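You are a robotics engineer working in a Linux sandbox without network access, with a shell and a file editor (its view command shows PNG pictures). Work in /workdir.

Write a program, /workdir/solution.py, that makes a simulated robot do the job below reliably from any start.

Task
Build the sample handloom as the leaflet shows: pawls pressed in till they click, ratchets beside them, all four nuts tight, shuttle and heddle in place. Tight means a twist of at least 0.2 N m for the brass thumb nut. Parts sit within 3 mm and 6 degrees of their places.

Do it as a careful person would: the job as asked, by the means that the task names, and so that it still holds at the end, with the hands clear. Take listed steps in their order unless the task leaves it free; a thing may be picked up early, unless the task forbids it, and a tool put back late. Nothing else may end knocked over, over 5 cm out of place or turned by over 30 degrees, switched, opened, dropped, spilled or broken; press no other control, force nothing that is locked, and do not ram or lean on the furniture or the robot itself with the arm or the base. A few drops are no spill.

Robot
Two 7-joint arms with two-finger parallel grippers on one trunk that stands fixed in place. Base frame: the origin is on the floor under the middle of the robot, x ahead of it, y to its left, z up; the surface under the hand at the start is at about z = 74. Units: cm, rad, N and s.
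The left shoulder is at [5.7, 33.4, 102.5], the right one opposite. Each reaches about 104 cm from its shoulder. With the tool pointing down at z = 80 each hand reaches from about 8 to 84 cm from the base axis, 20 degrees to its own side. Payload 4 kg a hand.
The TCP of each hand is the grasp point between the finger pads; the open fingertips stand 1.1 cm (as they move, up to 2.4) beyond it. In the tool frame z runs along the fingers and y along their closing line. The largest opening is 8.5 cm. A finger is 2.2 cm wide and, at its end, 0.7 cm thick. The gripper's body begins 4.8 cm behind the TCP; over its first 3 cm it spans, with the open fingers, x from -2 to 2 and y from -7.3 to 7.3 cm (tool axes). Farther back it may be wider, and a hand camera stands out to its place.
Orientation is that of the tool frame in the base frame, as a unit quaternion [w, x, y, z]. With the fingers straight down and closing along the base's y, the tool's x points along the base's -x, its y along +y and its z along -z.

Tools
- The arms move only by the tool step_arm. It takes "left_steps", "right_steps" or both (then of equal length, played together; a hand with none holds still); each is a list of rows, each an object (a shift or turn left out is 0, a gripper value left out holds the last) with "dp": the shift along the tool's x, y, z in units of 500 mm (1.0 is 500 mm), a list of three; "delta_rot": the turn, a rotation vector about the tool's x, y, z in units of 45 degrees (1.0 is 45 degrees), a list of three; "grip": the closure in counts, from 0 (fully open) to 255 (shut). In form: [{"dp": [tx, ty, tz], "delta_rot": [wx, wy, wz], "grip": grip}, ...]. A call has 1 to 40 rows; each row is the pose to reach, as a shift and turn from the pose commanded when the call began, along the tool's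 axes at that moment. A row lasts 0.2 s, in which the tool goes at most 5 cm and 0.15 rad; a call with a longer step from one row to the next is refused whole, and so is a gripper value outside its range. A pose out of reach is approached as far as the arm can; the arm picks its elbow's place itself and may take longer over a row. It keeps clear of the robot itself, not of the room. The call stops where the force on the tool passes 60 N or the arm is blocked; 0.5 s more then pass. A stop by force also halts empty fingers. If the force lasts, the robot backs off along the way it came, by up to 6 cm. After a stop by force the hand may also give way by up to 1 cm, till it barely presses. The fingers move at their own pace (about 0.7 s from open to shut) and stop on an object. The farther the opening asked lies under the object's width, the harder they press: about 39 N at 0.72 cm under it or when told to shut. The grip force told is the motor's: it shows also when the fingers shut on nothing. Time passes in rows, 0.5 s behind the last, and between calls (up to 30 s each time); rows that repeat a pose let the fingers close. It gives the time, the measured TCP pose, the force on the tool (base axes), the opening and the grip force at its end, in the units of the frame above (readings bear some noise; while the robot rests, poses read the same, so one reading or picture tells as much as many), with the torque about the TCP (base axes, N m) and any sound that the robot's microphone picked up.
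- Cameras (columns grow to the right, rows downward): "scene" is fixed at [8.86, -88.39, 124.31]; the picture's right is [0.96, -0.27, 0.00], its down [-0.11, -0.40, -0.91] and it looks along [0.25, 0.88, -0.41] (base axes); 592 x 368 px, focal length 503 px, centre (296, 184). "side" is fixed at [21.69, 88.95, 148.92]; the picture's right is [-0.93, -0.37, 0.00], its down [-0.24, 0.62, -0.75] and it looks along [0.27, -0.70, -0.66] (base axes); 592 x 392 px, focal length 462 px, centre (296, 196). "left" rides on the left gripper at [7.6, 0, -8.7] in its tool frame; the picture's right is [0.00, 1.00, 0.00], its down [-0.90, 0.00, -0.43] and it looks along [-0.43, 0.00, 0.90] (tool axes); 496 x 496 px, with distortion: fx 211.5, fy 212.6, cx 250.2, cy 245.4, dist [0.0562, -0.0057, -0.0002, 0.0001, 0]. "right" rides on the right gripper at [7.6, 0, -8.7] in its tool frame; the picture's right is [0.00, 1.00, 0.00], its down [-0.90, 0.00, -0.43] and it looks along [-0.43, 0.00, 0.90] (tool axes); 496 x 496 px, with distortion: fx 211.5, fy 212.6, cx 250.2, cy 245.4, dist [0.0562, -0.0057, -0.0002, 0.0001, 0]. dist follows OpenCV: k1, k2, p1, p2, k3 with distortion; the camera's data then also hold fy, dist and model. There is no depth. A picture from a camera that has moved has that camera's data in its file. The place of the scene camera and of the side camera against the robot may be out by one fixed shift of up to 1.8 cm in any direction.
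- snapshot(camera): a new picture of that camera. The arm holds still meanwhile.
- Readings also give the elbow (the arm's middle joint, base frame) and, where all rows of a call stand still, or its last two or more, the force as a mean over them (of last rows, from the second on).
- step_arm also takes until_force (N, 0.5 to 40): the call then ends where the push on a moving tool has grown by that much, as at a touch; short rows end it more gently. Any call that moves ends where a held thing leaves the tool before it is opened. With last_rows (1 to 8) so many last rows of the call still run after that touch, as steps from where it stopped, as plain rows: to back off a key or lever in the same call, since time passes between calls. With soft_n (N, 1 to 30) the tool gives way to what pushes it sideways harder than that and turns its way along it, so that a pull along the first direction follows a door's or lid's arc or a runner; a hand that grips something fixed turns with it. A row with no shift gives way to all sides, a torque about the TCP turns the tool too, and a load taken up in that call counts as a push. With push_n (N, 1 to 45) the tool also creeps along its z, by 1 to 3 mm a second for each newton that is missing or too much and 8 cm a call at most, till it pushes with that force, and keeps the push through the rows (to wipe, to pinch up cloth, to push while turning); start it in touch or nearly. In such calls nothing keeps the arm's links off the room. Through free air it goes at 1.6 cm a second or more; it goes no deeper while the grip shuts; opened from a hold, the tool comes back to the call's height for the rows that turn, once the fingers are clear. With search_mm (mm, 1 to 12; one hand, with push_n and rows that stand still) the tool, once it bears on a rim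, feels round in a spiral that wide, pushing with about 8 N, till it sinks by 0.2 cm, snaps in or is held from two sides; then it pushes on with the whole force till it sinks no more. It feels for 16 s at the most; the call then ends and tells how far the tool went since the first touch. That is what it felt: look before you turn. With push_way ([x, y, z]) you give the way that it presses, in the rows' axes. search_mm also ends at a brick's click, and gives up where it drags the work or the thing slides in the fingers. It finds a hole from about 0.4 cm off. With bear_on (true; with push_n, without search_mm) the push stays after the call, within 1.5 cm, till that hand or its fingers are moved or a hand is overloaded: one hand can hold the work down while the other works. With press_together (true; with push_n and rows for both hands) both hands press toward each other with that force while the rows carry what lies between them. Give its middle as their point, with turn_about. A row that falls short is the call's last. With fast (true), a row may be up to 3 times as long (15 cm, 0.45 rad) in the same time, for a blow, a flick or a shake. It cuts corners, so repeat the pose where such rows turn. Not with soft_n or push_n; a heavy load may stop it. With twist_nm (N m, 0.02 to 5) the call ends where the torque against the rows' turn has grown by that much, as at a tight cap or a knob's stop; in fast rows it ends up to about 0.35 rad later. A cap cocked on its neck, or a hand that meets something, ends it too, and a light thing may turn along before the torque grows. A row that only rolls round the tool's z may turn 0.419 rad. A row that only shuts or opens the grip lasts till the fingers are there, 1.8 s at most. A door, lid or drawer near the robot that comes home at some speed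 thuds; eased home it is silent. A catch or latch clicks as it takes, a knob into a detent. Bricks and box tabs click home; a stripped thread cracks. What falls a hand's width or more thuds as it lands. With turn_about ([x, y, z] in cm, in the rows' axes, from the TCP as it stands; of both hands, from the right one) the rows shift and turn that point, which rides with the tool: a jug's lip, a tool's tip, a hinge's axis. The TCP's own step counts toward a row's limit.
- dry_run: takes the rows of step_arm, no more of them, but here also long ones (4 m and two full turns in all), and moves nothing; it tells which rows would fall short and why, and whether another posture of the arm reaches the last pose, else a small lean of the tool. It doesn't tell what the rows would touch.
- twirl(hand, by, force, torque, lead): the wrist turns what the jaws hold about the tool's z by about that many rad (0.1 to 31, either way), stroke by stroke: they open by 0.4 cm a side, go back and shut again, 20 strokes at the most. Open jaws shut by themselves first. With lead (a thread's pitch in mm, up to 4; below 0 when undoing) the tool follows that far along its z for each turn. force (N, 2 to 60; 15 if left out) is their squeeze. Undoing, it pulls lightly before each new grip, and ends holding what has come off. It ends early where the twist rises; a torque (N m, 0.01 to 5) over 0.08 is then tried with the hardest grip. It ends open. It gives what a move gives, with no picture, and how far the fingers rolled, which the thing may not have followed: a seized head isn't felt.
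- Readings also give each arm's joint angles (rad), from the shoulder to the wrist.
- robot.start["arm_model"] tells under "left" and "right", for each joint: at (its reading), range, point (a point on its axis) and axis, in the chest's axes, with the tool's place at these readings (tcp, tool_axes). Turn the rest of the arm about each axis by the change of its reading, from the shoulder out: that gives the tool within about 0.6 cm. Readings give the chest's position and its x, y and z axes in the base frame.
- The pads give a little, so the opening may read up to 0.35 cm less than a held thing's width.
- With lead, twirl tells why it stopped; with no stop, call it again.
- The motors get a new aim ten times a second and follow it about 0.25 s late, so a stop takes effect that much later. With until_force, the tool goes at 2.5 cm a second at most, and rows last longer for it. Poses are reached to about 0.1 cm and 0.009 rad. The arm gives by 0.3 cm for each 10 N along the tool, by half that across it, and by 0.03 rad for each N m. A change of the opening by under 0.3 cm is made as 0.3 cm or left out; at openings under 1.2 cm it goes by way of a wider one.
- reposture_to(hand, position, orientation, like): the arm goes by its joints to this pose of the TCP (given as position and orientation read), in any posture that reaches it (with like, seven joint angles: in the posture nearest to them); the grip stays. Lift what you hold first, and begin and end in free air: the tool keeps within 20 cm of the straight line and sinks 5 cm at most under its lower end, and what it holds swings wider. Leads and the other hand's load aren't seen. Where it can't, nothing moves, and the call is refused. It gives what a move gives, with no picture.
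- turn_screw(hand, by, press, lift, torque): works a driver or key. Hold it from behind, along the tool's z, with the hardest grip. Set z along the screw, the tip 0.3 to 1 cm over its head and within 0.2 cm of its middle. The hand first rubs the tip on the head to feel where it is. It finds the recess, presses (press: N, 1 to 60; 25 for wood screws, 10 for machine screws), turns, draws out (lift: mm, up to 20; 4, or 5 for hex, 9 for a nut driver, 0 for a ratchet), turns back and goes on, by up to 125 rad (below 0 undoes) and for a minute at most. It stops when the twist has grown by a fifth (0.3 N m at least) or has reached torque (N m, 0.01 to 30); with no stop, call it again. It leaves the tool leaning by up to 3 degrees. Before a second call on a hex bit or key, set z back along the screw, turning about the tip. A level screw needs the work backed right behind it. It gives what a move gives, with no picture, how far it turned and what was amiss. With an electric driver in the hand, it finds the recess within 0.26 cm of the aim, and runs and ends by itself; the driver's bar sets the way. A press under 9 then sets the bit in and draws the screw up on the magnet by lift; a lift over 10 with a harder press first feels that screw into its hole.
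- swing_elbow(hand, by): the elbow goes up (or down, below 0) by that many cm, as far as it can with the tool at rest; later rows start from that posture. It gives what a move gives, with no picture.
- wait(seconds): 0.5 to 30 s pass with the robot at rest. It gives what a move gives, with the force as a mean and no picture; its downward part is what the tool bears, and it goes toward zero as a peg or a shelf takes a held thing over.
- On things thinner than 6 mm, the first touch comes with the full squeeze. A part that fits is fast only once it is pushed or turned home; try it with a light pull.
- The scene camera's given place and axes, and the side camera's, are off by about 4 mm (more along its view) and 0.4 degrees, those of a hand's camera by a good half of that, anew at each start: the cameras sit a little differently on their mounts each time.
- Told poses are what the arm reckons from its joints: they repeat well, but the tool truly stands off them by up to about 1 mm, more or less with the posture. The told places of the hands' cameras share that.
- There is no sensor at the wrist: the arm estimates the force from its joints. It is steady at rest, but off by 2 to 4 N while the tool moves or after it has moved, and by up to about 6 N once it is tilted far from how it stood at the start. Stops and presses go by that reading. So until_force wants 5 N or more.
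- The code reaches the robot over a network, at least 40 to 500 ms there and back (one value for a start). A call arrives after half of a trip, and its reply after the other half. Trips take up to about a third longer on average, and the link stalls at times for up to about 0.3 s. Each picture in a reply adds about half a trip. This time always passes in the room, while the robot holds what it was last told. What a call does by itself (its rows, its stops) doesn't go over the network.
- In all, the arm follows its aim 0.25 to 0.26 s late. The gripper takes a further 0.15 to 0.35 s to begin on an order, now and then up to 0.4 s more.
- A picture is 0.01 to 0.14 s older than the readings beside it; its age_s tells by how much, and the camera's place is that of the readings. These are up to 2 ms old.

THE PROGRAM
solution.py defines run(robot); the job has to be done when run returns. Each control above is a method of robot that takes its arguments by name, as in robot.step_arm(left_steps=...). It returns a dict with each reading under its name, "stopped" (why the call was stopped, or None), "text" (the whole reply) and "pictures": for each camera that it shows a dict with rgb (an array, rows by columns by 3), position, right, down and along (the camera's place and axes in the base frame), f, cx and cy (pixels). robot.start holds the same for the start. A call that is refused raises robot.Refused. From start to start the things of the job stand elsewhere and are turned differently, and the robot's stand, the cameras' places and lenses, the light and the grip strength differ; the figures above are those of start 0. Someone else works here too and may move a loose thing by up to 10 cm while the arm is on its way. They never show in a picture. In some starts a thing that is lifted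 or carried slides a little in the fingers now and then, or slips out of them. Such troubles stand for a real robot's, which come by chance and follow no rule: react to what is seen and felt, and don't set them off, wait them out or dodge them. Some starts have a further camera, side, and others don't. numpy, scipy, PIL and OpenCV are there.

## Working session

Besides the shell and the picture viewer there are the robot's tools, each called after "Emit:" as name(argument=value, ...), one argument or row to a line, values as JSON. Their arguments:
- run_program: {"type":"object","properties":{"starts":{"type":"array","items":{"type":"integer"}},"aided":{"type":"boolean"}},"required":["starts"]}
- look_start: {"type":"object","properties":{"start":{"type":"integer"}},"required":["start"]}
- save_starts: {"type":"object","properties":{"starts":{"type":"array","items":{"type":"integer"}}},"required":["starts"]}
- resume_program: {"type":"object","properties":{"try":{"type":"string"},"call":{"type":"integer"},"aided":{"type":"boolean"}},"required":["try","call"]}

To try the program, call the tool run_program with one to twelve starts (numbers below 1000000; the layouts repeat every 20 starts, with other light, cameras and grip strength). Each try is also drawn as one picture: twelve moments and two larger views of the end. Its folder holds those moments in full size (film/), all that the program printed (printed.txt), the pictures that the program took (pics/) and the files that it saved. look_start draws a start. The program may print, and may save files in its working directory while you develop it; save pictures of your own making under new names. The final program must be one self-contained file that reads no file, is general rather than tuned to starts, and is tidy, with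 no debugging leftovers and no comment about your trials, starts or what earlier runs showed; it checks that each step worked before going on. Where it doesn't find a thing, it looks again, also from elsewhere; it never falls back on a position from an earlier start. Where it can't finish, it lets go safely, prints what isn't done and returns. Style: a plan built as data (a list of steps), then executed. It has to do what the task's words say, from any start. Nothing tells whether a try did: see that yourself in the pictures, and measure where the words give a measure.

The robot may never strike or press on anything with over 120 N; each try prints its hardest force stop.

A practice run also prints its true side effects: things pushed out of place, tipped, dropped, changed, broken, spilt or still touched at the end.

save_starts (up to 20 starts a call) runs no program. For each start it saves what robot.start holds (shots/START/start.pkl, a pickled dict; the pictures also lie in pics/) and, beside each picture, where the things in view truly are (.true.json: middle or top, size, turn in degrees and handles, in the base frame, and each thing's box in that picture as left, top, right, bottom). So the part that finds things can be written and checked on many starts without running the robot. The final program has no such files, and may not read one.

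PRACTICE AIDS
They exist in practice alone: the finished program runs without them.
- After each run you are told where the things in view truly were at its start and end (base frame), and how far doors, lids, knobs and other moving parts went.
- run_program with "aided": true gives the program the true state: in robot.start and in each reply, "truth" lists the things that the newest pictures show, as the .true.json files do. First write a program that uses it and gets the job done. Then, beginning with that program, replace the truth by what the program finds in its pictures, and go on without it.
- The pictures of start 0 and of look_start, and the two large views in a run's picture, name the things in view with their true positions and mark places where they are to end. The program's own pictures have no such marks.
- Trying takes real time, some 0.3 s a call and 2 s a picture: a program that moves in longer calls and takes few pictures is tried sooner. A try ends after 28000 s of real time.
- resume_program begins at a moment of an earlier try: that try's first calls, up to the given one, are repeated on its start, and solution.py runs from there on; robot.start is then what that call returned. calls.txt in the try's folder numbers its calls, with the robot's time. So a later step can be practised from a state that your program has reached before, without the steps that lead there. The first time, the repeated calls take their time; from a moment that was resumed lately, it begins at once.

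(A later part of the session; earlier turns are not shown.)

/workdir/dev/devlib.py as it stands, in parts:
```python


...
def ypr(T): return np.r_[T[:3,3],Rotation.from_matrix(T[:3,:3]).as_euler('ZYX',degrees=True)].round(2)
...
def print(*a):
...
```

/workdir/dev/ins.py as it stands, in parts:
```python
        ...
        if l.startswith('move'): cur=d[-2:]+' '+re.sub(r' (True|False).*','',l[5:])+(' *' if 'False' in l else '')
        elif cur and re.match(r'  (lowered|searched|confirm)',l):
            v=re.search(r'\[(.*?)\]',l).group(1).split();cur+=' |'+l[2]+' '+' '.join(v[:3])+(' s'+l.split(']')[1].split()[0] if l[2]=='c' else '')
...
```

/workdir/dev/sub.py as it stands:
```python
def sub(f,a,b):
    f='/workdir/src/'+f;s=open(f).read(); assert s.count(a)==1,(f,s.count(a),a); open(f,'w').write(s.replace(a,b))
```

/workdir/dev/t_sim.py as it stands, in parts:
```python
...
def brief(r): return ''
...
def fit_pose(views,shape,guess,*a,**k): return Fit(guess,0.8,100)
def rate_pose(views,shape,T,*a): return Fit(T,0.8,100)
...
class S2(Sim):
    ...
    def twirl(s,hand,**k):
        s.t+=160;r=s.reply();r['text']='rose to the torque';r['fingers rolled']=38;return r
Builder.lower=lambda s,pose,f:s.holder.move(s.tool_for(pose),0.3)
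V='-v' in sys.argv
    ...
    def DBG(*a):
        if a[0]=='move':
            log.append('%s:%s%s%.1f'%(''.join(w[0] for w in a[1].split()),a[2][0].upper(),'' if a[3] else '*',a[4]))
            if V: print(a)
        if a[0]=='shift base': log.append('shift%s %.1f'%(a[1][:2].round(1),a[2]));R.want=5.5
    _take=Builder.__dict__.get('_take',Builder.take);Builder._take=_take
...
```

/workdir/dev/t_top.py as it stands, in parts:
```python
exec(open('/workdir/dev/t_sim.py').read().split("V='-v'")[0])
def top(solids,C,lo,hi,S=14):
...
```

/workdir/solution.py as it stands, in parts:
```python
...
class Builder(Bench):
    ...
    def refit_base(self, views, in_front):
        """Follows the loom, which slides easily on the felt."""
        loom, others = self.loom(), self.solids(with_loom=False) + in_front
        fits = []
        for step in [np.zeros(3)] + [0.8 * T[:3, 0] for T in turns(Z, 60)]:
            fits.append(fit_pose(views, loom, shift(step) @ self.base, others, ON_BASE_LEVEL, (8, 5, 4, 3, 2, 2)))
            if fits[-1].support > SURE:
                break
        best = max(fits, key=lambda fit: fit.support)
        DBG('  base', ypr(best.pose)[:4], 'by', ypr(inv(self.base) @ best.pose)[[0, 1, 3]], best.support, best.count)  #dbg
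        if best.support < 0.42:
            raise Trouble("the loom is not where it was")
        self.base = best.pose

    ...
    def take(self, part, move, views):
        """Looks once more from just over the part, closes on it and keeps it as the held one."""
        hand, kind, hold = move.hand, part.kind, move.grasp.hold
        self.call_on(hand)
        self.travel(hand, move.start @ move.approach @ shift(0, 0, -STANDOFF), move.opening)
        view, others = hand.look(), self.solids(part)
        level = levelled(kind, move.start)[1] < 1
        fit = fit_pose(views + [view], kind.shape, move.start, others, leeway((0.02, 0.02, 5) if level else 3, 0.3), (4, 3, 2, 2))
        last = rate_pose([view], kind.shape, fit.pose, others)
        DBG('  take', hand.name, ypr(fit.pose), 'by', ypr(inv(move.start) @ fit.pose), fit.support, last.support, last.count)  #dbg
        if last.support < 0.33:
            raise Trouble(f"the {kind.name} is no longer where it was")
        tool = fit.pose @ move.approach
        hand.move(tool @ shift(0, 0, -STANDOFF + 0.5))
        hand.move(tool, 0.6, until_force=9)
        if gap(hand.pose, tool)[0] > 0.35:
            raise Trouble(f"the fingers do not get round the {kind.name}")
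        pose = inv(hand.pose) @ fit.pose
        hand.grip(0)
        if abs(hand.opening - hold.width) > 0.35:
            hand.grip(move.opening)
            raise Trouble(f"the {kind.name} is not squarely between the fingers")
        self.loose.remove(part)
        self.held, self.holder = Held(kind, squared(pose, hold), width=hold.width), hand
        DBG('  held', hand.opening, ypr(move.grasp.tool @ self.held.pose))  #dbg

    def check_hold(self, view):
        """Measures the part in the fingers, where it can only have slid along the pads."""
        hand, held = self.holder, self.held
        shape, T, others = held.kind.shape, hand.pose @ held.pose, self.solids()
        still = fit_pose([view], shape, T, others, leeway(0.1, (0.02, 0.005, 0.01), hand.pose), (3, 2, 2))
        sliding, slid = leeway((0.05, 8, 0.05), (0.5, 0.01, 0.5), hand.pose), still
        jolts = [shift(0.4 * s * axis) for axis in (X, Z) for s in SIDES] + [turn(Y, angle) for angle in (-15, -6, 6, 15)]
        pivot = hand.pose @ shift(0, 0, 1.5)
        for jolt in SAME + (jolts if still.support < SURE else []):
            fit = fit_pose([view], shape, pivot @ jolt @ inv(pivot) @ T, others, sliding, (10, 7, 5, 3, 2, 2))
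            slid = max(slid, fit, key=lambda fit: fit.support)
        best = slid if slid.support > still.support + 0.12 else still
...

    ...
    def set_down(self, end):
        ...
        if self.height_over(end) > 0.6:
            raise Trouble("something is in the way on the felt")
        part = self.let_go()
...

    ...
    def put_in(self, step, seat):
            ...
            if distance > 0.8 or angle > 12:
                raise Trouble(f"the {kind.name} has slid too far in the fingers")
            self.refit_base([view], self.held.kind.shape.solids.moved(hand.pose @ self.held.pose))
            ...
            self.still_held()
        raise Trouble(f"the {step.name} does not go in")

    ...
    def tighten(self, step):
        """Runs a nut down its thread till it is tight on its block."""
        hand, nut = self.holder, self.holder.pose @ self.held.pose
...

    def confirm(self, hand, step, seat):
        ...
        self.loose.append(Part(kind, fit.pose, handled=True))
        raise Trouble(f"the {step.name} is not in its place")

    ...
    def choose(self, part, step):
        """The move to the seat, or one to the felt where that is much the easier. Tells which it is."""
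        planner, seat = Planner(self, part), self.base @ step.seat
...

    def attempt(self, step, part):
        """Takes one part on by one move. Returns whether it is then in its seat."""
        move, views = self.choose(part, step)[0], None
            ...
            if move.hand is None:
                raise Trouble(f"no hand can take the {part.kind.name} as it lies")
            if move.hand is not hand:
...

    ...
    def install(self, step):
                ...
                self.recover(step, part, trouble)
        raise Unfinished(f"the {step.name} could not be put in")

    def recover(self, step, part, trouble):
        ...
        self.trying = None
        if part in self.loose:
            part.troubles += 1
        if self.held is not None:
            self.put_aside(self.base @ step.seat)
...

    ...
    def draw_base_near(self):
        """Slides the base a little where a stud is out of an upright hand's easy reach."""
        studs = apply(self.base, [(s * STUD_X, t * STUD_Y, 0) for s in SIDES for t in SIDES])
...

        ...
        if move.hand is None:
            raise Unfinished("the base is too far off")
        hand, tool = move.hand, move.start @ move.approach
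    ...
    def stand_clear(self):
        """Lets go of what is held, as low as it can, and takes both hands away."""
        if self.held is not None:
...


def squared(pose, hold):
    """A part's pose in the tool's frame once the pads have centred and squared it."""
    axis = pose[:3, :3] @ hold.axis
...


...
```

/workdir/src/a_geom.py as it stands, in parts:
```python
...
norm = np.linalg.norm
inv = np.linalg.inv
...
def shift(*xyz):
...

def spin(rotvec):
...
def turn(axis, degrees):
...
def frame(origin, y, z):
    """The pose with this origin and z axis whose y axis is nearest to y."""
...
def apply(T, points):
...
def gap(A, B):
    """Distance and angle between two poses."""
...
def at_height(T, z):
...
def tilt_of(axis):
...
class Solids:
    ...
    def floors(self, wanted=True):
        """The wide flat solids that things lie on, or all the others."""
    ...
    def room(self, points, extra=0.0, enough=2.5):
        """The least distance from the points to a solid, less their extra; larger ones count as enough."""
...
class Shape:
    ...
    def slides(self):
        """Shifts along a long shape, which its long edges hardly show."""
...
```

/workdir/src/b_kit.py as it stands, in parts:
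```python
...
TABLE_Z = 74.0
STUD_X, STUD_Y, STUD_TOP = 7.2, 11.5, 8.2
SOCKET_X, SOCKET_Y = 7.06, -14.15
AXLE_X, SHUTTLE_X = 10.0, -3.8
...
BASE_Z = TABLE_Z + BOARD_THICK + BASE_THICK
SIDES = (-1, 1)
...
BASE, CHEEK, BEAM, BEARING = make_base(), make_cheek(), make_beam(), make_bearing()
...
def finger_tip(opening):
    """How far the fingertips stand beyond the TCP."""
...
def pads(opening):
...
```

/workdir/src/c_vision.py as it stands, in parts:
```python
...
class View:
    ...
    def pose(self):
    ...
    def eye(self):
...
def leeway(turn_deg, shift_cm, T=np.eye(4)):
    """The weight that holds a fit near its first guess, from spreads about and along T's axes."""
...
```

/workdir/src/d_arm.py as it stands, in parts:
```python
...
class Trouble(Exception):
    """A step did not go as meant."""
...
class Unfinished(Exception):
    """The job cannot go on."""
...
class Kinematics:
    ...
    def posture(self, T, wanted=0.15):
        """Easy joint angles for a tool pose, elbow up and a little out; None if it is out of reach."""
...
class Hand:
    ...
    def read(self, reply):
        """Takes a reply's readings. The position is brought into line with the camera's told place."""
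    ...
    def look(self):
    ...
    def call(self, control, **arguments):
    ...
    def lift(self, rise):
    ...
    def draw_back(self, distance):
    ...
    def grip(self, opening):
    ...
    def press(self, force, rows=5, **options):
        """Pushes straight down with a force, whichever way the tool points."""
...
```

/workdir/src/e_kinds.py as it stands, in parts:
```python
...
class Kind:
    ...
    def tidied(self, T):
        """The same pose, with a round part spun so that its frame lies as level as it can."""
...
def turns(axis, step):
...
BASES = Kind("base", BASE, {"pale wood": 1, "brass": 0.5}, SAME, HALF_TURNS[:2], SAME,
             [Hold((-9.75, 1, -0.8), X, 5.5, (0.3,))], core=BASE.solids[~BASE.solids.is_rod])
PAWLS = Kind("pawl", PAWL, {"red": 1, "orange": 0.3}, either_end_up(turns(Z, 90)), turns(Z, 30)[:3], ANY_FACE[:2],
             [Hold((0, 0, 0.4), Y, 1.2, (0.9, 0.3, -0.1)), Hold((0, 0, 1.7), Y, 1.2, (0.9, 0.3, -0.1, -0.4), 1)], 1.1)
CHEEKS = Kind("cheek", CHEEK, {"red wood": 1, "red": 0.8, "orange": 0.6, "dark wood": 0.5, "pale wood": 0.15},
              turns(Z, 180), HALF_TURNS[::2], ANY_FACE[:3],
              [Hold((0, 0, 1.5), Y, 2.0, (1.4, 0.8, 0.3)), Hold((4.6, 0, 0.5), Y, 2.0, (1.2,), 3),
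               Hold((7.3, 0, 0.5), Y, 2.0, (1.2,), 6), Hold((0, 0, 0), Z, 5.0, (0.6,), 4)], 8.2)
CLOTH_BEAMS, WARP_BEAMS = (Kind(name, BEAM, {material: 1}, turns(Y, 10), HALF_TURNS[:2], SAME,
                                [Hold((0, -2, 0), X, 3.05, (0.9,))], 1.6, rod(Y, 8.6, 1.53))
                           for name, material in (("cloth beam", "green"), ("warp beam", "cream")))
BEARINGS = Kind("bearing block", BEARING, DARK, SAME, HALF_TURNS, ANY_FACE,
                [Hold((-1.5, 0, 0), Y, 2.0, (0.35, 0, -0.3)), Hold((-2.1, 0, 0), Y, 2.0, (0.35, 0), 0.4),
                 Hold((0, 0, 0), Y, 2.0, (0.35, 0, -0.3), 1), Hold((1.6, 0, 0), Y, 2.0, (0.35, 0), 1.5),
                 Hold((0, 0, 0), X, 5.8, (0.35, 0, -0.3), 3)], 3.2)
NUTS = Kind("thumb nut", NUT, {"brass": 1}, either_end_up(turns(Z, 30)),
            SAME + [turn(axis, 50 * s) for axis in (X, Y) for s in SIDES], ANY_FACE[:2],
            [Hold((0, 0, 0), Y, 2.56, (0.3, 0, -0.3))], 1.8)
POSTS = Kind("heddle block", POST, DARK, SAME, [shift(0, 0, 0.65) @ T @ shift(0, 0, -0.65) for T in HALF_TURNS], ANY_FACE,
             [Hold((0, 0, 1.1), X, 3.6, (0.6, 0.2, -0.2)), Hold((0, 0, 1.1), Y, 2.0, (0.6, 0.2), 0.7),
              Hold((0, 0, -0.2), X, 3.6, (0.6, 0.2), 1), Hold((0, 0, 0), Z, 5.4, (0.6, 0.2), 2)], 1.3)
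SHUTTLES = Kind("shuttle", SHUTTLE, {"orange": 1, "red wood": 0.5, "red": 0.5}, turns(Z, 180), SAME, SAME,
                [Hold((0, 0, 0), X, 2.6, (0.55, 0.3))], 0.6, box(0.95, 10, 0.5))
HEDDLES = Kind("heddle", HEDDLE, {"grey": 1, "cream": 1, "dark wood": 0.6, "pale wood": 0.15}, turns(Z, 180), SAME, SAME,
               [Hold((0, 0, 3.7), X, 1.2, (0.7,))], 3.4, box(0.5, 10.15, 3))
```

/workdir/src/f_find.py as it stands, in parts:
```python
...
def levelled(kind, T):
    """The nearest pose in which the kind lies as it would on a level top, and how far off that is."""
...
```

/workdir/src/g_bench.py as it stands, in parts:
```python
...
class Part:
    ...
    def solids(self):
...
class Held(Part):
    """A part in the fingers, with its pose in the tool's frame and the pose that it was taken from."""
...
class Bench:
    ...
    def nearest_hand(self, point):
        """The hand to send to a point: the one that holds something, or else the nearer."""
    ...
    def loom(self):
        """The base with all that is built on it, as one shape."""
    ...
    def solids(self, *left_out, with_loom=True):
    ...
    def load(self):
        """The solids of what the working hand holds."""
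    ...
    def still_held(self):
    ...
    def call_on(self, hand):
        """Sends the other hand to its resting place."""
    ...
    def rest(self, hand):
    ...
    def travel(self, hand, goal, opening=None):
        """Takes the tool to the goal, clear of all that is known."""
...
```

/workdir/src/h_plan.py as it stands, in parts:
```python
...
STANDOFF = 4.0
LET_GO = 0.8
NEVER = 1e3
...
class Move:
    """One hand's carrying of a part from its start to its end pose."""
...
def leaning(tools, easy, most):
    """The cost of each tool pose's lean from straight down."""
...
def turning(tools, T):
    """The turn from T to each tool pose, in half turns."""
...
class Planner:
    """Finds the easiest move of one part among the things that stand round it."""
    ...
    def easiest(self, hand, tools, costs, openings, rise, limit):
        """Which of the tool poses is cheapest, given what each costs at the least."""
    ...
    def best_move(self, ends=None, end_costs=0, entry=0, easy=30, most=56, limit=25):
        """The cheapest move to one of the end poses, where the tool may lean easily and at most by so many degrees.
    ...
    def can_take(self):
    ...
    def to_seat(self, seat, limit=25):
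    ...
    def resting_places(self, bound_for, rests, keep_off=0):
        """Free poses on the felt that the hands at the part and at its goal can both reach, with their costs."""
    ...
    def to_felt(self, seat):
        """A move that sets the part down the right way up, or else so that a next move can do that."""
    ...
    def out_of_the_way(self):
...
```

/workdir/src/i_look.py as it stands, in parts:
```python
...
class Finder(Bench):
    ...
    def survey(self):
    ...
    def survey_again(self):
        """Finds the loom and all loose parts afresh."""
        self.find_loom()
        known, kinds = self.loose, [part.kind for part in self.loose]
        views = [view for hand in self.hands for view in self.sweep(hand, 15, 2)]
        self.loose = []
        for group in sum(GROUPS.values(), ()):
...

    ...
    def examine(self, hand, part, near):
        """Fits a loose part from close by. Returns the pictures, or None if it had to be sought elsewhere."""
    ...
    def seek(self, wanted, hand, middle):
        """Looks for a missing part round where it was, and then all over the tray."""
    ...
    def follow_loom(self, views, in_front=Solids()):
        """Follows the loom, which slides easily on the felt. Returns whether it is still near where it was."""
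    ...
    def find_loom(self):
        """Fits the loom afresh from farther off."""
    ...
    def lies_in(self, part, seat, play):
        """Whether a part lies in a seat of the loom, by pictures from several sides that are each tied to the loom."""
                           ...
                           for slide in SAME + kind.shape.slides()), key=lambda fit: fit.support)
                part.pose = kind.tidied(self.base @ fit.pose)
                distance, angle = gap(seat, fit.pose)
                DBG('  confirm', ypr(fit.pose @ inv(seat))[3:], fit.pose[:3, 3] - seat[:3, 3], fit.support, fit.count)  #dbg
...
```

```bash
cd /workdir; cat > src/j_build.py <<'E'


# ---------------------------------------------------------------- building

THREAD_PITCH, NUT_TORQUE = 1.0, 0.3


@dataclass
class Step:
    """One part to put in, with its seat in the base's frame.

    It slides down till it stands off its seat by so much, and counts as down within the slack.
    The push is given in the grip; secure takes the part home and tells whether it got there.
    """
    name: str
    kind: Kind
    seat: np.ndarray
    slack: float = 0.45
    stands_off: float = 0.0
    push: float = 0.0
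    secure: object = None


def squared(pose, hold):
    """A part's pose in the tool's frame once the pads have centred and squared it."""
    axis = pose[:3, :3] @ hold.axis
    out = spin(np.cross(axis, Y * np.sign(axis[1]))) @ pose
    pinched = apply(inv(pose), (0, 0, finger_tip(hold.width) - 0.7))
    pinched += hold.axis * (hold.axis @ (hold.point - pinched))
    out[:3, 3] = apply(pose, pinched) * (1, 0, 1) - out[:3, :3] @ pinched
    return out


class Builder(Finder):
    """Puts the parts together."""

    # -- taking and setting down

    def take(self, part, move, views):
        """Looks once more from just over the part, closes on it and lifts it straight up."""
        hand, kind, hold = move.hand, part.kind, move.grasp.hold
        self.travel(hand, move.start @ move.approach @ shift(0, 0, -STANDOFF), move.opening)
        view, others = hand.look(), self.solids(part)
        level = levelled(kind, move.start)[1] < 1
        fit = fit_pose(views + [view], kind.shape, move.start, others,
                       leeway((0.02, 0.02, 5) if level else 3, 0.3), (4, 3, 2, 2))
        last = rate_pose([view], kind.shape, fit.pose, others)
        DBG('  take', hand.name, ypr(fit.pose), 'by', ypr(inv(move.start) @ fit.pose), fit.support, last.support, last.count)  #dbg
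        if last.support < 0.33 and last.count > 12:
            raise Trouble(f"the {kind.name} is no longer where it was")
        tool = fit.pose @ move.approach
        hand.move(tool @ shift(0, 0, 0.5 - STANDOFF))
        hand.move(tool, 0.4, until_force=9)
        if gap(hand.pose, tool)[0] > 0.35:
            DBG('  blocked', ypr(inv(tool) @ hand.pose), hand.force)  #dbg
            raise Trouble(f"the fingers do not get round the {kind.name}")
        hand.grip(0)
        DBG('  held', hand.opening, ypr(inv(tool) @ hand.pose), hand.force)  #dbg
        if abs(hand.opening - hold.width) > 0.35:
            hand.grip(max(move.opening, hand.opening + LET_GO))
            raise Trouble(f"the {kind.name} is not squarely between the fingers")
        self.loose.remove(part)
        self.held = Held(kind, squared(inv(hand.pose) @ fit.pose, hold), width=hold.width, origin=fit.pose)
        on_loom = fit.pose[2, 3] > BASE_Z + 1.5 and gap(fit.pose, self.base)[0] < 18
        hand.lift(max(3, kind.entry + 1.5) if on_loom else 3)
        self.still_held()

    def check_hold(self, view):
        """Measures the part in the fingers, where it can only have slid along the pads.

        One picture tells little along its line of sight, so the part is taken to stay put that way.
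        """
        hand, held = self.hand, self.held
        shape, T, others = held.kind.shape, hand.pose @ held.pose, self.solids()
        sight, pivot = frame(view.eye, hand.pose[:3, 1], T[:3, 3] - view.eye), hand.pose @ shift(0, 0, 1.5)
        best = still = fit_pose([view], shape, T, others, leeway(0.1, (0.02, 0.005, 0.01), sight), (3, 2, 2))
        jolts = [shift(0.5 * s * axis) for axis in (X, Z) for s in SIDES] + [turn(Y, angle) for angle in (-15, -6, 6, 15)]
        for guesses in ([T], [pivot @ jolt @ inv(pivot) @ T for jolt in jolts] + [T @ slide for slide in shape.slides()]):
            if best.support < 0.52:
                fit = max((fit_pose([view], shape, guess, others, leeway((0.05, 4, 0.05), (0.5, 0.01, 0.06), sight),
                                    (10, 7, 5, 3, 2, 2)) for guess in guesses), key=lambda fit: fit.support)
                best = fit if fit.support > best.support + 0.12 else best
        DBG('  in hand', *((ypr(inv(pivot) @ f.pose @ inv(T) @ pivot)[[0, 2, 4]], f.support) for f in dict.fromkeys((id(still), id(best))) and ([still] if best is still else [still, best])), still.count)  #dbg
        held.pose = inv(hand.pose) @ best.pose
        return gap(T, best.pose)

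    def tool_for(self, pose, rise=0.0):
        return shift(0, 0, rise) @ pose @ inv(self.held.pose)

    def height_over(self, pose):
        return (self.hand.pose @ self.held.pose)[2, 3] - pose[2, 3]

    def lower(self, goal, entry, slack, search_mm=3):
        """Lets the held part down onto its goal, feeling for the way in where it bears on a rim."""
        hand = self.hand
        hand.move(self.tool_for(goal, entry + 0.6), 1.5)
        hand.move(self.tool_for(goal, entry + 0.4))
        hand.move(self.tool_for(goal, -0.4), 0.15, until_force=6)
        DBG('  lowered', (hand.pose @ self.held.pose - goal)[:3, 3], hand.force)  #dbg
        before = np.inf
        while search_mm and slack < self.height_over(goal) < before - 0.3:
            self.still_held()
            before = self.height_over(goal)
            hand.press(8, 3, search_mm=search_mm)
            DBG('  searched', (hand.pose @ self.held.pose - goal)[:3, 3], brief(hand.reply)[17:200])  #dbg
        self.still_held()
        return self.height_over(goal) <= slack

    def let_go(self):
        """Opens the fingers and draws back. Returns the part, which is then a loose one."""
        hand, part = self.hand, Part(self.held.kind, self.hand.pose @ self.held.pose, handled=True)
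        hand.grip(self.held.width + LET_GO)
        self.held = None
        self.loose.append(part)
        hand.draw_back(STANDOFF)
        return part

    def set_down(self, end, anyhow=False):
        kind = self.held.kind
        self.travel(self.hand, self.tool_for(end, 3))
        self.check_hold(self.hand.look())
        if not self.lower(end, 0.8 if kind.small else 1.8, 0.6, 0 if kind.small else 3) and not anyhow:
            self.hand.lift(2)
            raise Trouble("something is in the way on the felt")
        part = self.let_go()
        part.pose = kind.tidied(levelled(kind, part.pose)[0])

    def put_aside(self, seat):
        """Sets the held part down on free felt, or else where it came from."""
        hand, held = self.hand, self.held
        planner = Planner(self, Part(held.kind, hand.pose @ held.pose))
        ends, index = (), None
        if held.kind.small:
            ends, costs = planner.resting_places(seat[:3, 3], [(np.eye(4), 0)] + [(rest, 4) for rest in held.kind.rests[1:]])
            tools = ends.reshape(-1, 4, 4) @ inv(held.pose)
            costs = costs + leaning(tools, 30, 62) + turning(tools, hand.pose)
            index = planner.easiest(hand, tools, costs, (held.width + LET_GO,), 3, 40)[1]
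        end = held.origin if index is None else ends[index]
        self.trying = hand, self.tool_for(end)
        self.set_down(end, anyhow=True)

    # -- putting in

    def aim(self, seat, rise):
        """Brings the held part over its seat and measures both by the camera."""
        kind = self.held.kind
        for _ in range(3):
            self.travel(self.hand, self.tool_for(self.base @ seat, rise))
            view, before = self.hand.look(), self.base
            distance, angle = self.check_hold(view)
            if distance > (0.9 if kind.small else 2.5) or angle > 12:
                raise Trouble(f"the {kind.name} has slid too far in the fingers")
            if not self.follow_loom([view], self.load()):
                self.find_loom()
            elif gap(before, self.base)[0] < 1:
                return
        raise Trouble("the loom does not stay in sight")

    def put_in(self, step, seat):
        """Puts the held part into its seat, aiming first from over the top of the loom."""
        hand, kind = self.hand, step.kind
        over_all = STUD_TOP + 2 - apply(seat, kind.shape.skin)[:, 2].min()
        if over_all > kind.entry + 3 and hand.arm.posture(self.tool_for(self.base @ seat, over_all + 1)) is not None:
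            self.aim(seat, over_all)
        for attempt in range(4):
            self.aim(seat, kind.entry + 1.5)
            goal = shift(0, 0, step.stands_off) @ self.base @ seat
            if self.lower(goal, kind.entry - step.stands_off, step.slack, 3 + attempt // 2):
                if step.push and not hand.clicked and tilt_of(-hand.pose[:3, 2]) < 5:
                    hand.press(step.push)
                return
            hand.lift(kind.entry + 1.5 - self.height_over(self.base @ seat))
            self.still_held()
        raise Trouble(f"the {step.name} does not go in")

    def stand_over(self, step, height, opening):
        """Takes the handier hand upright over the part just built. Returns the pose with its tips at this height."""
        def tool(y):
            return frame(apply(self.base @ step.seat, (height + finger_tip(opening)) * Z), y, -Z)

        planner, tools = Planner(self, self.built[-1]), np.array([tool(T[:3, 1]) for T in turns(Z, 30)])
        (_, index, _), hand = min(((planner.easiest(hand, tools, turning(tools, hand.pose) + (hand is not self.hand),
                                                    (opening,), STANDOFF, 25), hand) for hand in self.hands),
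                                  key=lambda option: option[0][0])
        if index is None:
            raise Trouble(f"no hand gets at the {step.name} from above")
        self.call_on(hand)
        self.travel(hand, shift(0, 0, STANDOFF) @ tools[index], opening)
        if not self.follow_loom([hand.look()]):
            raise Trouble("the loom is not where it was")
        return tool(hand.pose[:3, 1])

    def press_home(self, step):
        """Presses on a pawl's top with the shut fingers till it clicks, unless it has already."""
        for force in (35, 45):
            if not any(hand.clicked for hand in self.hands):
                tool = self.stand_over(step, 3, 0)
                self.hand.move(shift(0, 0, 1.2) @ tool, 1.5)
                self.hand.move(shift(0, 0, -0.3) @ tool, 0.15, until_force=7)
                self.hand.press(force, 8)
                self.hand.draw_back(STANDOFF)
                self.hand.grip(3)
                DBG('  pressed', force, self.hand.clicked)  #dbg
        return any(hand.clicked for hand in self.hands)

    def tighten(self, step):
        """Runs a nut down its thread till it is tight on its block."""
        opening = NUTS.holds[0].width + 1
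        tool = self.stand_over(step, 0.1, opening)
        hand, rolled = self.hand, 0
        hand.move(shift(0, 0, STANDOFF - 1) @ tool)
        for _ in range(6):
            hand.move(tool, 0.4, until_force=12)
            reply = hand.call("twirl", hand=hand.name, by=25, lead=THREAD_PITCH, torque=NUT_TORQUE)
            rolled += reply.get("fingers rolled", 0)
            DBG('  twirled', (hand.pose - tool)[:3, 3], hand.force, brief(reply))  #dbg
            if hand.opening < opening - 0.5:
                hand.grip(opening)
            tight = "rose to the torque" in reply["text"]
            if tight and rolled > 30:
                break
            tool = frame(tool[:3, 3] * Z + hand.pose[:3, 3] * (1, 1, 0), hand.pose[:3, 1], -Z)
            tool = at_height(tool, BASE_Z + step.seat[2, 3] + finger_tip(opening) + 0.1 - min(rolled, 25) / 90)
        hand.draw_back(STANDOFF)
        nut = Part(NUTS, self.base @ step.seat)
        self.built.pop()
        self.loose.append(nut)
        try:
            return tight and self.lies_in(nut, step.seat, 0.28)
        finally:
            self.loose.remove(nut)
            self.built.append(Part(NUTS, step.seat))

    # -- the steps

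    def choose(self, part, step):
        """The move to the seat, or one to the felt where that is much the easier. Tells which it is."""
        planner, seat = Planner(self, part), self.base @ step.seat
        if not planner.can_take():
            return Move(NEVER), False
        if part.kind is not step.kind:
            return planner.out_of_the_way(), False
        direct, detour = planner.to_seat(seat), 12 if part.handled else 2.5
        if part.kind.small and (direct.hand is None or direct.cost > detour + 1.5) or direct.hand is None:
            aside = planner.to_felt(seat)
            if aside.hand is not None and (direct.hand is None or aside.cost + detour < direct.cost):
                aside.cost += detour
                return aside, False
        return direct, True

    def attempt(self, step, part):
        """Takes one part on by one move. Returns whether it is then in its seat."""
        move, views = self.choose(part, step)[0], None
        hand = move.hand or self.nearest_hand(part.pose[:3, 3])
        for _ in range(3):
            views = self.examine(hand, part, None if move.hand is None else move.start @ move.approach)
            if views is None:
                return False
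            move, direct = self.choose(part, step)
            if move.hand in (hand, None):
                break
            hand = move.hand
        if move.hand is not self.hand:
            raise Trouble(f"no hand can take the {part.kind.name} as it lies")
        DBG('move', step.name, hand.name, direct, move.cost, ypr(move.start @ move.approach), ypr(move.end @ move.grasp.tool), move.grasp.hold.point, move.opening)  #dbg
        self.trying = hand, move.start @ move.approach
        self.take(part, move, views)
        self.trying = hand, move.end @ move.grasp.tool
        if not direct:
            self.set_down(move.end)
            return False
        seat = inv(self.base) @ move.end
        for each in self.hands:
            each.clicked = False
        self.put_in(step, seat)
        part, play = self.let_go(), 0.35 if step.secure else 0.2
        if not (step.push and hand.clicked or self.lies_in(part, shift(0, 0, step.stands_off) @ seat, play)):
            raise Trouble(f"the {step.name} is not in its place")
        self.loose.remove(part)
        self.built.append(Part(step.kind, seat))
        return True

    def next_part(self, step):
        """The part that lies in the seat's way, else the easiest one for the step or one that hems that in."""
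        seat = self.base @ step.seat
        if not any(part.kind is step.kind for part in self.loose):
            self.seek([step.kind], self.nearest_hand(seat[:3, 3]), seat[:3, 3])
        for part in self.loose:
            if part.solids().room(apply(seat, step.kind.shape.skin)) < 0.1:
                return part
        parts = [part for part in self.loose if part.kind is step.kind]
        costs = [self.choose(part, step)[0].cost + 2 * part.troubles - 3 * part.handled for part in parts]
        if min(costs) > 15:
            for part, other in itertools.product(parts, self.loose):
                if (other.kind.small and other.kind is not step.kind and gap(part.pose, other.pose)[0] < 14
                        and not Planner(self, part).can_take() and Planner(self, part, other).can_take()
                        and self.choose(other, step)[0].hand is not None):
                    return other
        return parts[np.argmin(costs)]

    def install(self, step):
        """Does one step, going on from where things stand after each trouble."""
        placed, part, trouble, troubles = False, None, None, 0
        for _ in range(16):
            try:
                if trouble:
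                    self.recover(step, part, trouble, afresh=troubles in (3, 6) and not placed)
                trouble = self.trying = None
                if not placed:
                    part = self.next_part(step)
                    placed = self.attempt(step, part)
                if placed and step.secure and not step.secure(self, step):
                    raise Trouble(f"the {step.name} has not gone home")
                if placed:
                    return
            except Trouble as error:
                print(f"{step.name}: {error}")
                trouble, troubles = error, troubles + 1
                if troubles > 8:
                    break
        raise Unfinished(f"the {step.name} could not be put in")

    def recover(self, step, part, trouble, afresh):
        """Empties the hand, takes it clear and looks at what may have changed."""
        hand = self.hand
        if self.trying and not isinstance(trouble, Slipped):
            self.failed.append(self.trying)
        self.trying = None
        if part in self.loose:
            part.troubles += 1
        if isinstance(trouble, Slipped):
            lost, self.held = self.held, None
            hand.move(shift(0, 0, 3) @ hand.pose, opening=5)
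            self.seek([lost.kind], hand, apply(hand.pose, lost.pose[:3, 3]))
        elif self.held:
            self.put_aside(self.base @ step.seat)
        else:
            hand.draw_back(2)
        self.survey_again() if afresh else self.find_loom()

    def draw_base_near(self):
        """Slides the base a little where a stud is out of an upright hand's easy reach."""
        studs = apply(self.base, [(s * STUD_X, t * STUD_Y, 0) for s in SIDES for t in SIDES])
        part, things = Part(BASES, self.base), self.solids(with_loom=False).floors(False)

        def cost(step):
            reach = max(min(norm((stud + step - hand.arm.shoulder)[:2]) for hand in self.hands) for stud in studs)
            blocked = things.room(apply(shift(step) @ self.base, BASE.skin)) < 0.45
            return max(reach, 69) + 0.15 * norm(step) + NEVER * blocked

        steps = [np.array((x, y, 0)) for x in np.arange(-3.3, 0.1, 0.3) for y in np.arange(-3, 3.1, 0.5) if np.hypot(x, y) < 4]
        step = min(steps, key=cost)
        if cost(np.zeros(3)) < 70.3 or cost(step) > cost(np.zeros(3)):
            return
        base, self.base = self.base, None
        move = Planner(self, part).best_move(np.array([shift(step) @ base]), most=40)
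        self.base = base
        DBG('shift base', step, cost(step), move.cost)  #dbg
        if move.hand is None:
            raise Unfinished("the base is too far off")
        hand, tool = move.hand, move.start @ move.approach
        self.call_on(hand)
        self.travel(hand, tool @ shift(0, 0, -STANDOFF), move.opening)
        if self.follow_loom([hand.look()]):
            hand.move(self.base @ move.grasp.tool, 0.6, until_force=9)
            hand.grip(0)
            if abs(hand.opening - move.grasp.hold.width) < 0.35:
                before = hand.pose
                hand.move(shift(step) @ hand.pose, 0.4, until_force=20)
                self.base = shift((hand.pose - before)[:3, 3] * (1, 1, 0)) @ self.base
            hand.grip(move.grasp.hold.width + LET_GO)
            hand.draw_back(STANDOFF)
        self.find_loom()

    def stand_clear(self):
        """Lets go of what is held, as low as it can, and takes both hands away."""
        if self.held:
            self.hand.move(at_height(self.hand.pose, TABLE_Z + 2), 0.3, until_force=7)
            self.let_go()
        for hand in self.working:
            self.rest(hand)
E
cat > src/k_leaflet.py <<'E'


# ---------------------------------------------------------------- the leaflet

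ENDS, FLANKS = {"back": 1, "front": -1}, {"left": 1, "right": -1}


def facing(s):
    return turn(Z, 0 if s > 0 else 180)


PLAN = [
    *(Step(f"{end} pawl", PAWLS, shift(s * SOCKET_X, SOCKET_Y, 1.9), stands_off=0.1, push=30, secure=Builder.press_home)
      for end, s in ENDS.items()),
    *(Step(f"{flank} cheek", CHEEKS, shift(0, t * STUD_Y, 2.5)) for flank, t in FLANKS.items()),
    Step("warp beam", WARP_BEAMS, shift(AXLE_X, 0, 4.72), slack=0.25),
    Step("cloth beam", CLOTH_BEAMS, shift(-AXLE_X, 0, 4.72), slack=0.25),
    *(Step(f"{end} {flank} bearing block", BEARINGS, shift(s * (STUD_X + 1.8), t * STUD_Y, 5.7) @ facing(s), slack=0.4)
      for flank, t in FLANKS.items() for end, s in ENDS.items()),
    *(Step(f"{end} {flank} nut", NUTS, shift(s * STUD_X, t * STUD_Y, 7.2), stands_off=0.62, secure=Builder.tighten)
      for flank, t in FLANKS.items() for end, s in ENDS.items()),
    *(Step(f"{flank} heddle block", POSTS, shift(0, t * STUD_Y, 6.4) @ facing(t)) for flank, t in FLANKS.items()),
    Step("shuttle", SHUTTLES, shift(SHUTTLE_X, 0, 4.65), slack=0.25),
    Step("heddle", HEDDLES, shift(0, 0, 10.2)),
]


def run(robot):
    builder, to_do = Builder(robot), list(PLAN)
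    try:
        builder.survey()
        builder.draw_base_near()
        while to_do:
            builder.install(to_do[0])
            print(f"{to_do.pop(0).name}: done")
            DBG('time', builder.hand.reply['time_s'], 'cpu', time.process_time())  #dbg
    except (Trouble, Unfinished) as reason:
        print(f"Stopped: {reason}. Not done: {', '.join(step.name for step in to_do)}.")
    try:
        builder.stand_clear()
    except Trouble as reason:
        print(f"The hands are not clear: {reason}.")
E
python3 - <<'E'
exec(open('/workdir/dev/sub.py').read())
sub('j_build.py','''        nut = Part(NUTS, self.base @ step.seat)
        self.built.pop()
        self.loose.append(nut)
        try:
            return tight and self.lies_in(nut, step.seat, 0.28)
        finally:
            self.loose.remove(nut)
            self.built.append(Part(NUTS, step.seat))
''','''        return tight and self.lies_in(self.built[-1], step.seat, 0.28)
''')
sub('j_build.py',"for f in dict.fromkeys((id(still), id(best))) and ([still] if best is still else [still, best]))","for f in ([still] if best is still else [still, best]))")
sub('j_build.py',"if part.kind.small and (direct.hand is None or direct.cost > detour + 1.5) or direct.hand is None:","if direct.hand is None or part.kind.small and direct.cost > detour + 1.5:")
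sub('j_build.py',"        self.survey_again() if afresh else self.find_loom()\n","        self.find_loom()\n        if afresh:\n            self.survey_again()\n")
sub('i_look.py','''        """Finds the loom and all loose parts afresh."""
        self.find_loom()
''','''        """Finds all loose parts afresh. One that does not show is still taken to be where it was."""
''')
sub('i_look.py','''                part.pose = kind.tidied(self.base @ fit.pose)
''','''                if part in self.loose:
                    part.pose = kind.tidied(self.base @ fit.pose)
''')
s=open('/workdir/dev/t_sim.py').read()
s=s.replace("Builder.lower=lambda s,pose,f:s.holder.move(s.tool_for(pose),0.3)","def _lower(s,goal,*a): s.hand.move(s.tool_for(goal),0.3);return True\nBuilder.lower=_lower")
open('/workdir/dev/t_sim.py','w').write(s)
E
export OMP_NUM_THREADS=1; (python3 dev/t_sim.py 1 3 > /tmp/s1.txt 2>&1 &) ; python3 dev/t_sim.py 0 19 2>&1 | tail -20; sleep 20; cat /tmp/s1.txt
```

```text
0 [44.5  7.3] t1533 cpu33 {'rep': 1, 'pic': 152, 'short': 0} bp:R0.1 fp:R0.1 lc:R0.4 rc:L1.9 wb:L0.6 cb:L0.6 blbb:L2.0 flbb:L2.7 brbb:L3.1 frbb:L8.0 bln:R0.4 fln:R0.1 brn:R0.6 frn:R2.8 lhb:L2.2 rhb:L*16.9 rhb:R8.6 s:R0.6 h:L0.6 []
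19 [44.5 -2.7] t1579 cpu20 {'rep': 5, 'pic': 155, 'short': 14} bp:L0.5 fp:R0.5 lc:R0.2 rc:R1.9 wb:R0.6 cb:R0.6 blbb:L0.8 flbb:L1.4 brbb:L3.0 frbb:L3.3 bln:R0.0 fln:R0.4 brn:R1.2 frn:R1.5 lhb:L0.2 rhb:L*19.0 rhb:R10.4 s:R0.6 h:L0.6 ['back right bearing block: the left arm finds no way']
1 [44.5 -2.7] t1526 cpu43 {'rep': 2, 'pic': 152, 'short': 0} bp:L0.5 fp:R0.5 lc:R0.2 rc:R1.9 wb:R0.6 cb:R0.6 blbb:L1.2 flbb:L1.0 brbb:L6.0 frbb:L4.9 bln:R0.0 fln:R0.7 brn:R0.8 frn:R*5.2 frn:R0.1 lhb:L0.5 rhb:L0.3 s:R0.6 h:L0.6 []
3 [49.5  2.3] t1462 cpu13 {'rep': 1, 'pic': 148, 'short': 0} bp:L0.1 fp:L0.1 lc:L0.2 rc:L1.9 wb:L0.6 cb:L0.8 blbb:L0.7 flbb:L0.4 brbb:L2.9 frbb:L3.7 bln:R0.4 fln:R0.1 brn:R0.5 frn:R1.0 lhb:L0.5 rhb:L0.2 s:R0.6 h:L0.6 []
```

```bash
cd /workdir; ls; ls src dev; wc -l src/*; cat dev/mk.sh dev/log.py dev/final.sh
```

```text
__pycache__
dev
pics
runs
shots
solution.py
src
start0
tab.py
v
dev:
ba.py
cal7.pkl
cases.py
dbg.py
devlib.py
e1.py
e2.py
e3.py
e4.py
e5.py
e6.py
e7.py
e8.py
e9.py
exp.py
fake.py
final.sh
gt.py
ins.py
leafm.py
lib0.py
log.py
m1.py
m7.pkl
m7l.pkl
m7r.pkl
mk.sh
mont.py
ortho.py
res.sh
st.py
sub.py
t_hunt.py
t_sim.py
t_top.py

src:
a_geom.py
b_kit.py
c_vision.py
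d_arm.py
e_kinds.py
f_find.py
g_bench.py
h_plan.py
i_look.py
j_build.py
k_leaflet.py
  271 src/a_geom.py
  114 src/b_kit.py
  175 src/c_vision.py
  209 src/d_arm.py
   89 src/e_kinds.py
  191 src/f_find.py
  187 src/g_bench.py
  212 src/h_plan.py
  184 src/i_look.py
  376 src/j_build.py
   42 src/k_leaflet.py
 2050 total
#!/bin/bash
# mk.sh experiment.py : library + dev helpers + experiment -> solution.py
cd /workdir; cat src/[a-y]_*.py dev/devlib.py "$@" > solution.py; python3 -m py_compile solution.py
_n=[0,0]
_look=Hand.look
def look(s):
    v=_look(s);_n[0]+=1;keep(v,'v%03d'%_n[0],tool=s.pose,hand=s.name);print('    [v%03d c%d]'%(_n[0],_n[1]));return v
Hand.look=look
class Counted:
    def __init__(s,r): s.r=r;s.start=r.start;s.Refused=r.Refused
    def __getattr__(s,k):
        f=getattr(s.r,k)
        def g(**a):
            _n[1]+=1;rep=f(**a)
            if 'heard' in rep['text'] or rep.get('stopped') and not ('until_force' in a or 'push_n' in a or k=='twirl') or 'short' in rep['text']: print('    !c%d'%_n[1],k,brief(rep)[:260])
            return rep
        return g
_K={k.name:k for k in (BASES,PAWLS,CHEEKS,CLOTH_BEAMS,WARP_BEAMS,BEARINGS,NUTS,POSTS,SHUTTLES,HEDDLES)}
def _dump(b,i):
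    P=lambda L:[(p.kind.name,p.pose,p.handled,p.troubles) for p in L]
    pickle.dump(dict(i=i,n=list(_n),tray=b.tray,base=b.base,loose=P(b.loose),built=P(b.built),working=[h.name for h in b.working],
        failed=[(h.name,T) for h,T in b.failed],hands=[dict(mount=h.mount,offsets=h.offsets,bias=h.bias,arm=h.arm.__dict__,reply={k:v for k,v in h.reply.items() if k not in('pictures','arm_model','truth')}) for h in b.hands]),open('state%02d.pkl'%i,'wb'))
    print('== state%02d at call %d'%(i,_n[1]))
def _restore(b,d):
    P=lambda L:[Part(_K[n],T,h,t) for n,T,h,t in L];H={h.name:h for h in b.hands}
    b.tray,b.base,b.loose,b.built=d['tray'],d['base'],P(d['loose']),P(d['built']);b.working=[H[n] for n in d['working']];b.failed=[(H[n],T) for n,T in d['failed']]
    for h,e in zip(b.hands,d['hands']): h.mount,h.offsets,h.bias=e['mount'],e['offsets'],e['bias'];h.arm.__dict__.update(e['arm']);h.read(e['reply'])
_install=Builder.install
def install(s,step):
    _dump(s,PLAN.index(step) if step in PLAN else 99);return _install(s,step)
Builder.install=install
_run=run
RESUME=None
def run(robot):
    if RESUME:
        d=pickle.load(open(RESUME,'rb'));_n[:]=d['n'];c=Counted(robot);c.start=pickle.load(open('/workdir/shots/0/start.pkl','rb'))
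        Builder.survey=lambda s:_restore(s,d);Builder.draw_base_near=lambda s:None;del PLAN[:d['i']]
        i0=d['i'];Builder.install=lambda s,step:(_dump(s,i0+PLAN.index(step)),_install(s,step))[1]
        return _run(c)
    _run(Counted(robot))
#!/bin/bash
cd /workdir; cat src/[a-y]_*.py | grep -v '#dbg$' > solution.py; python3 -m py_compile solution.py
```

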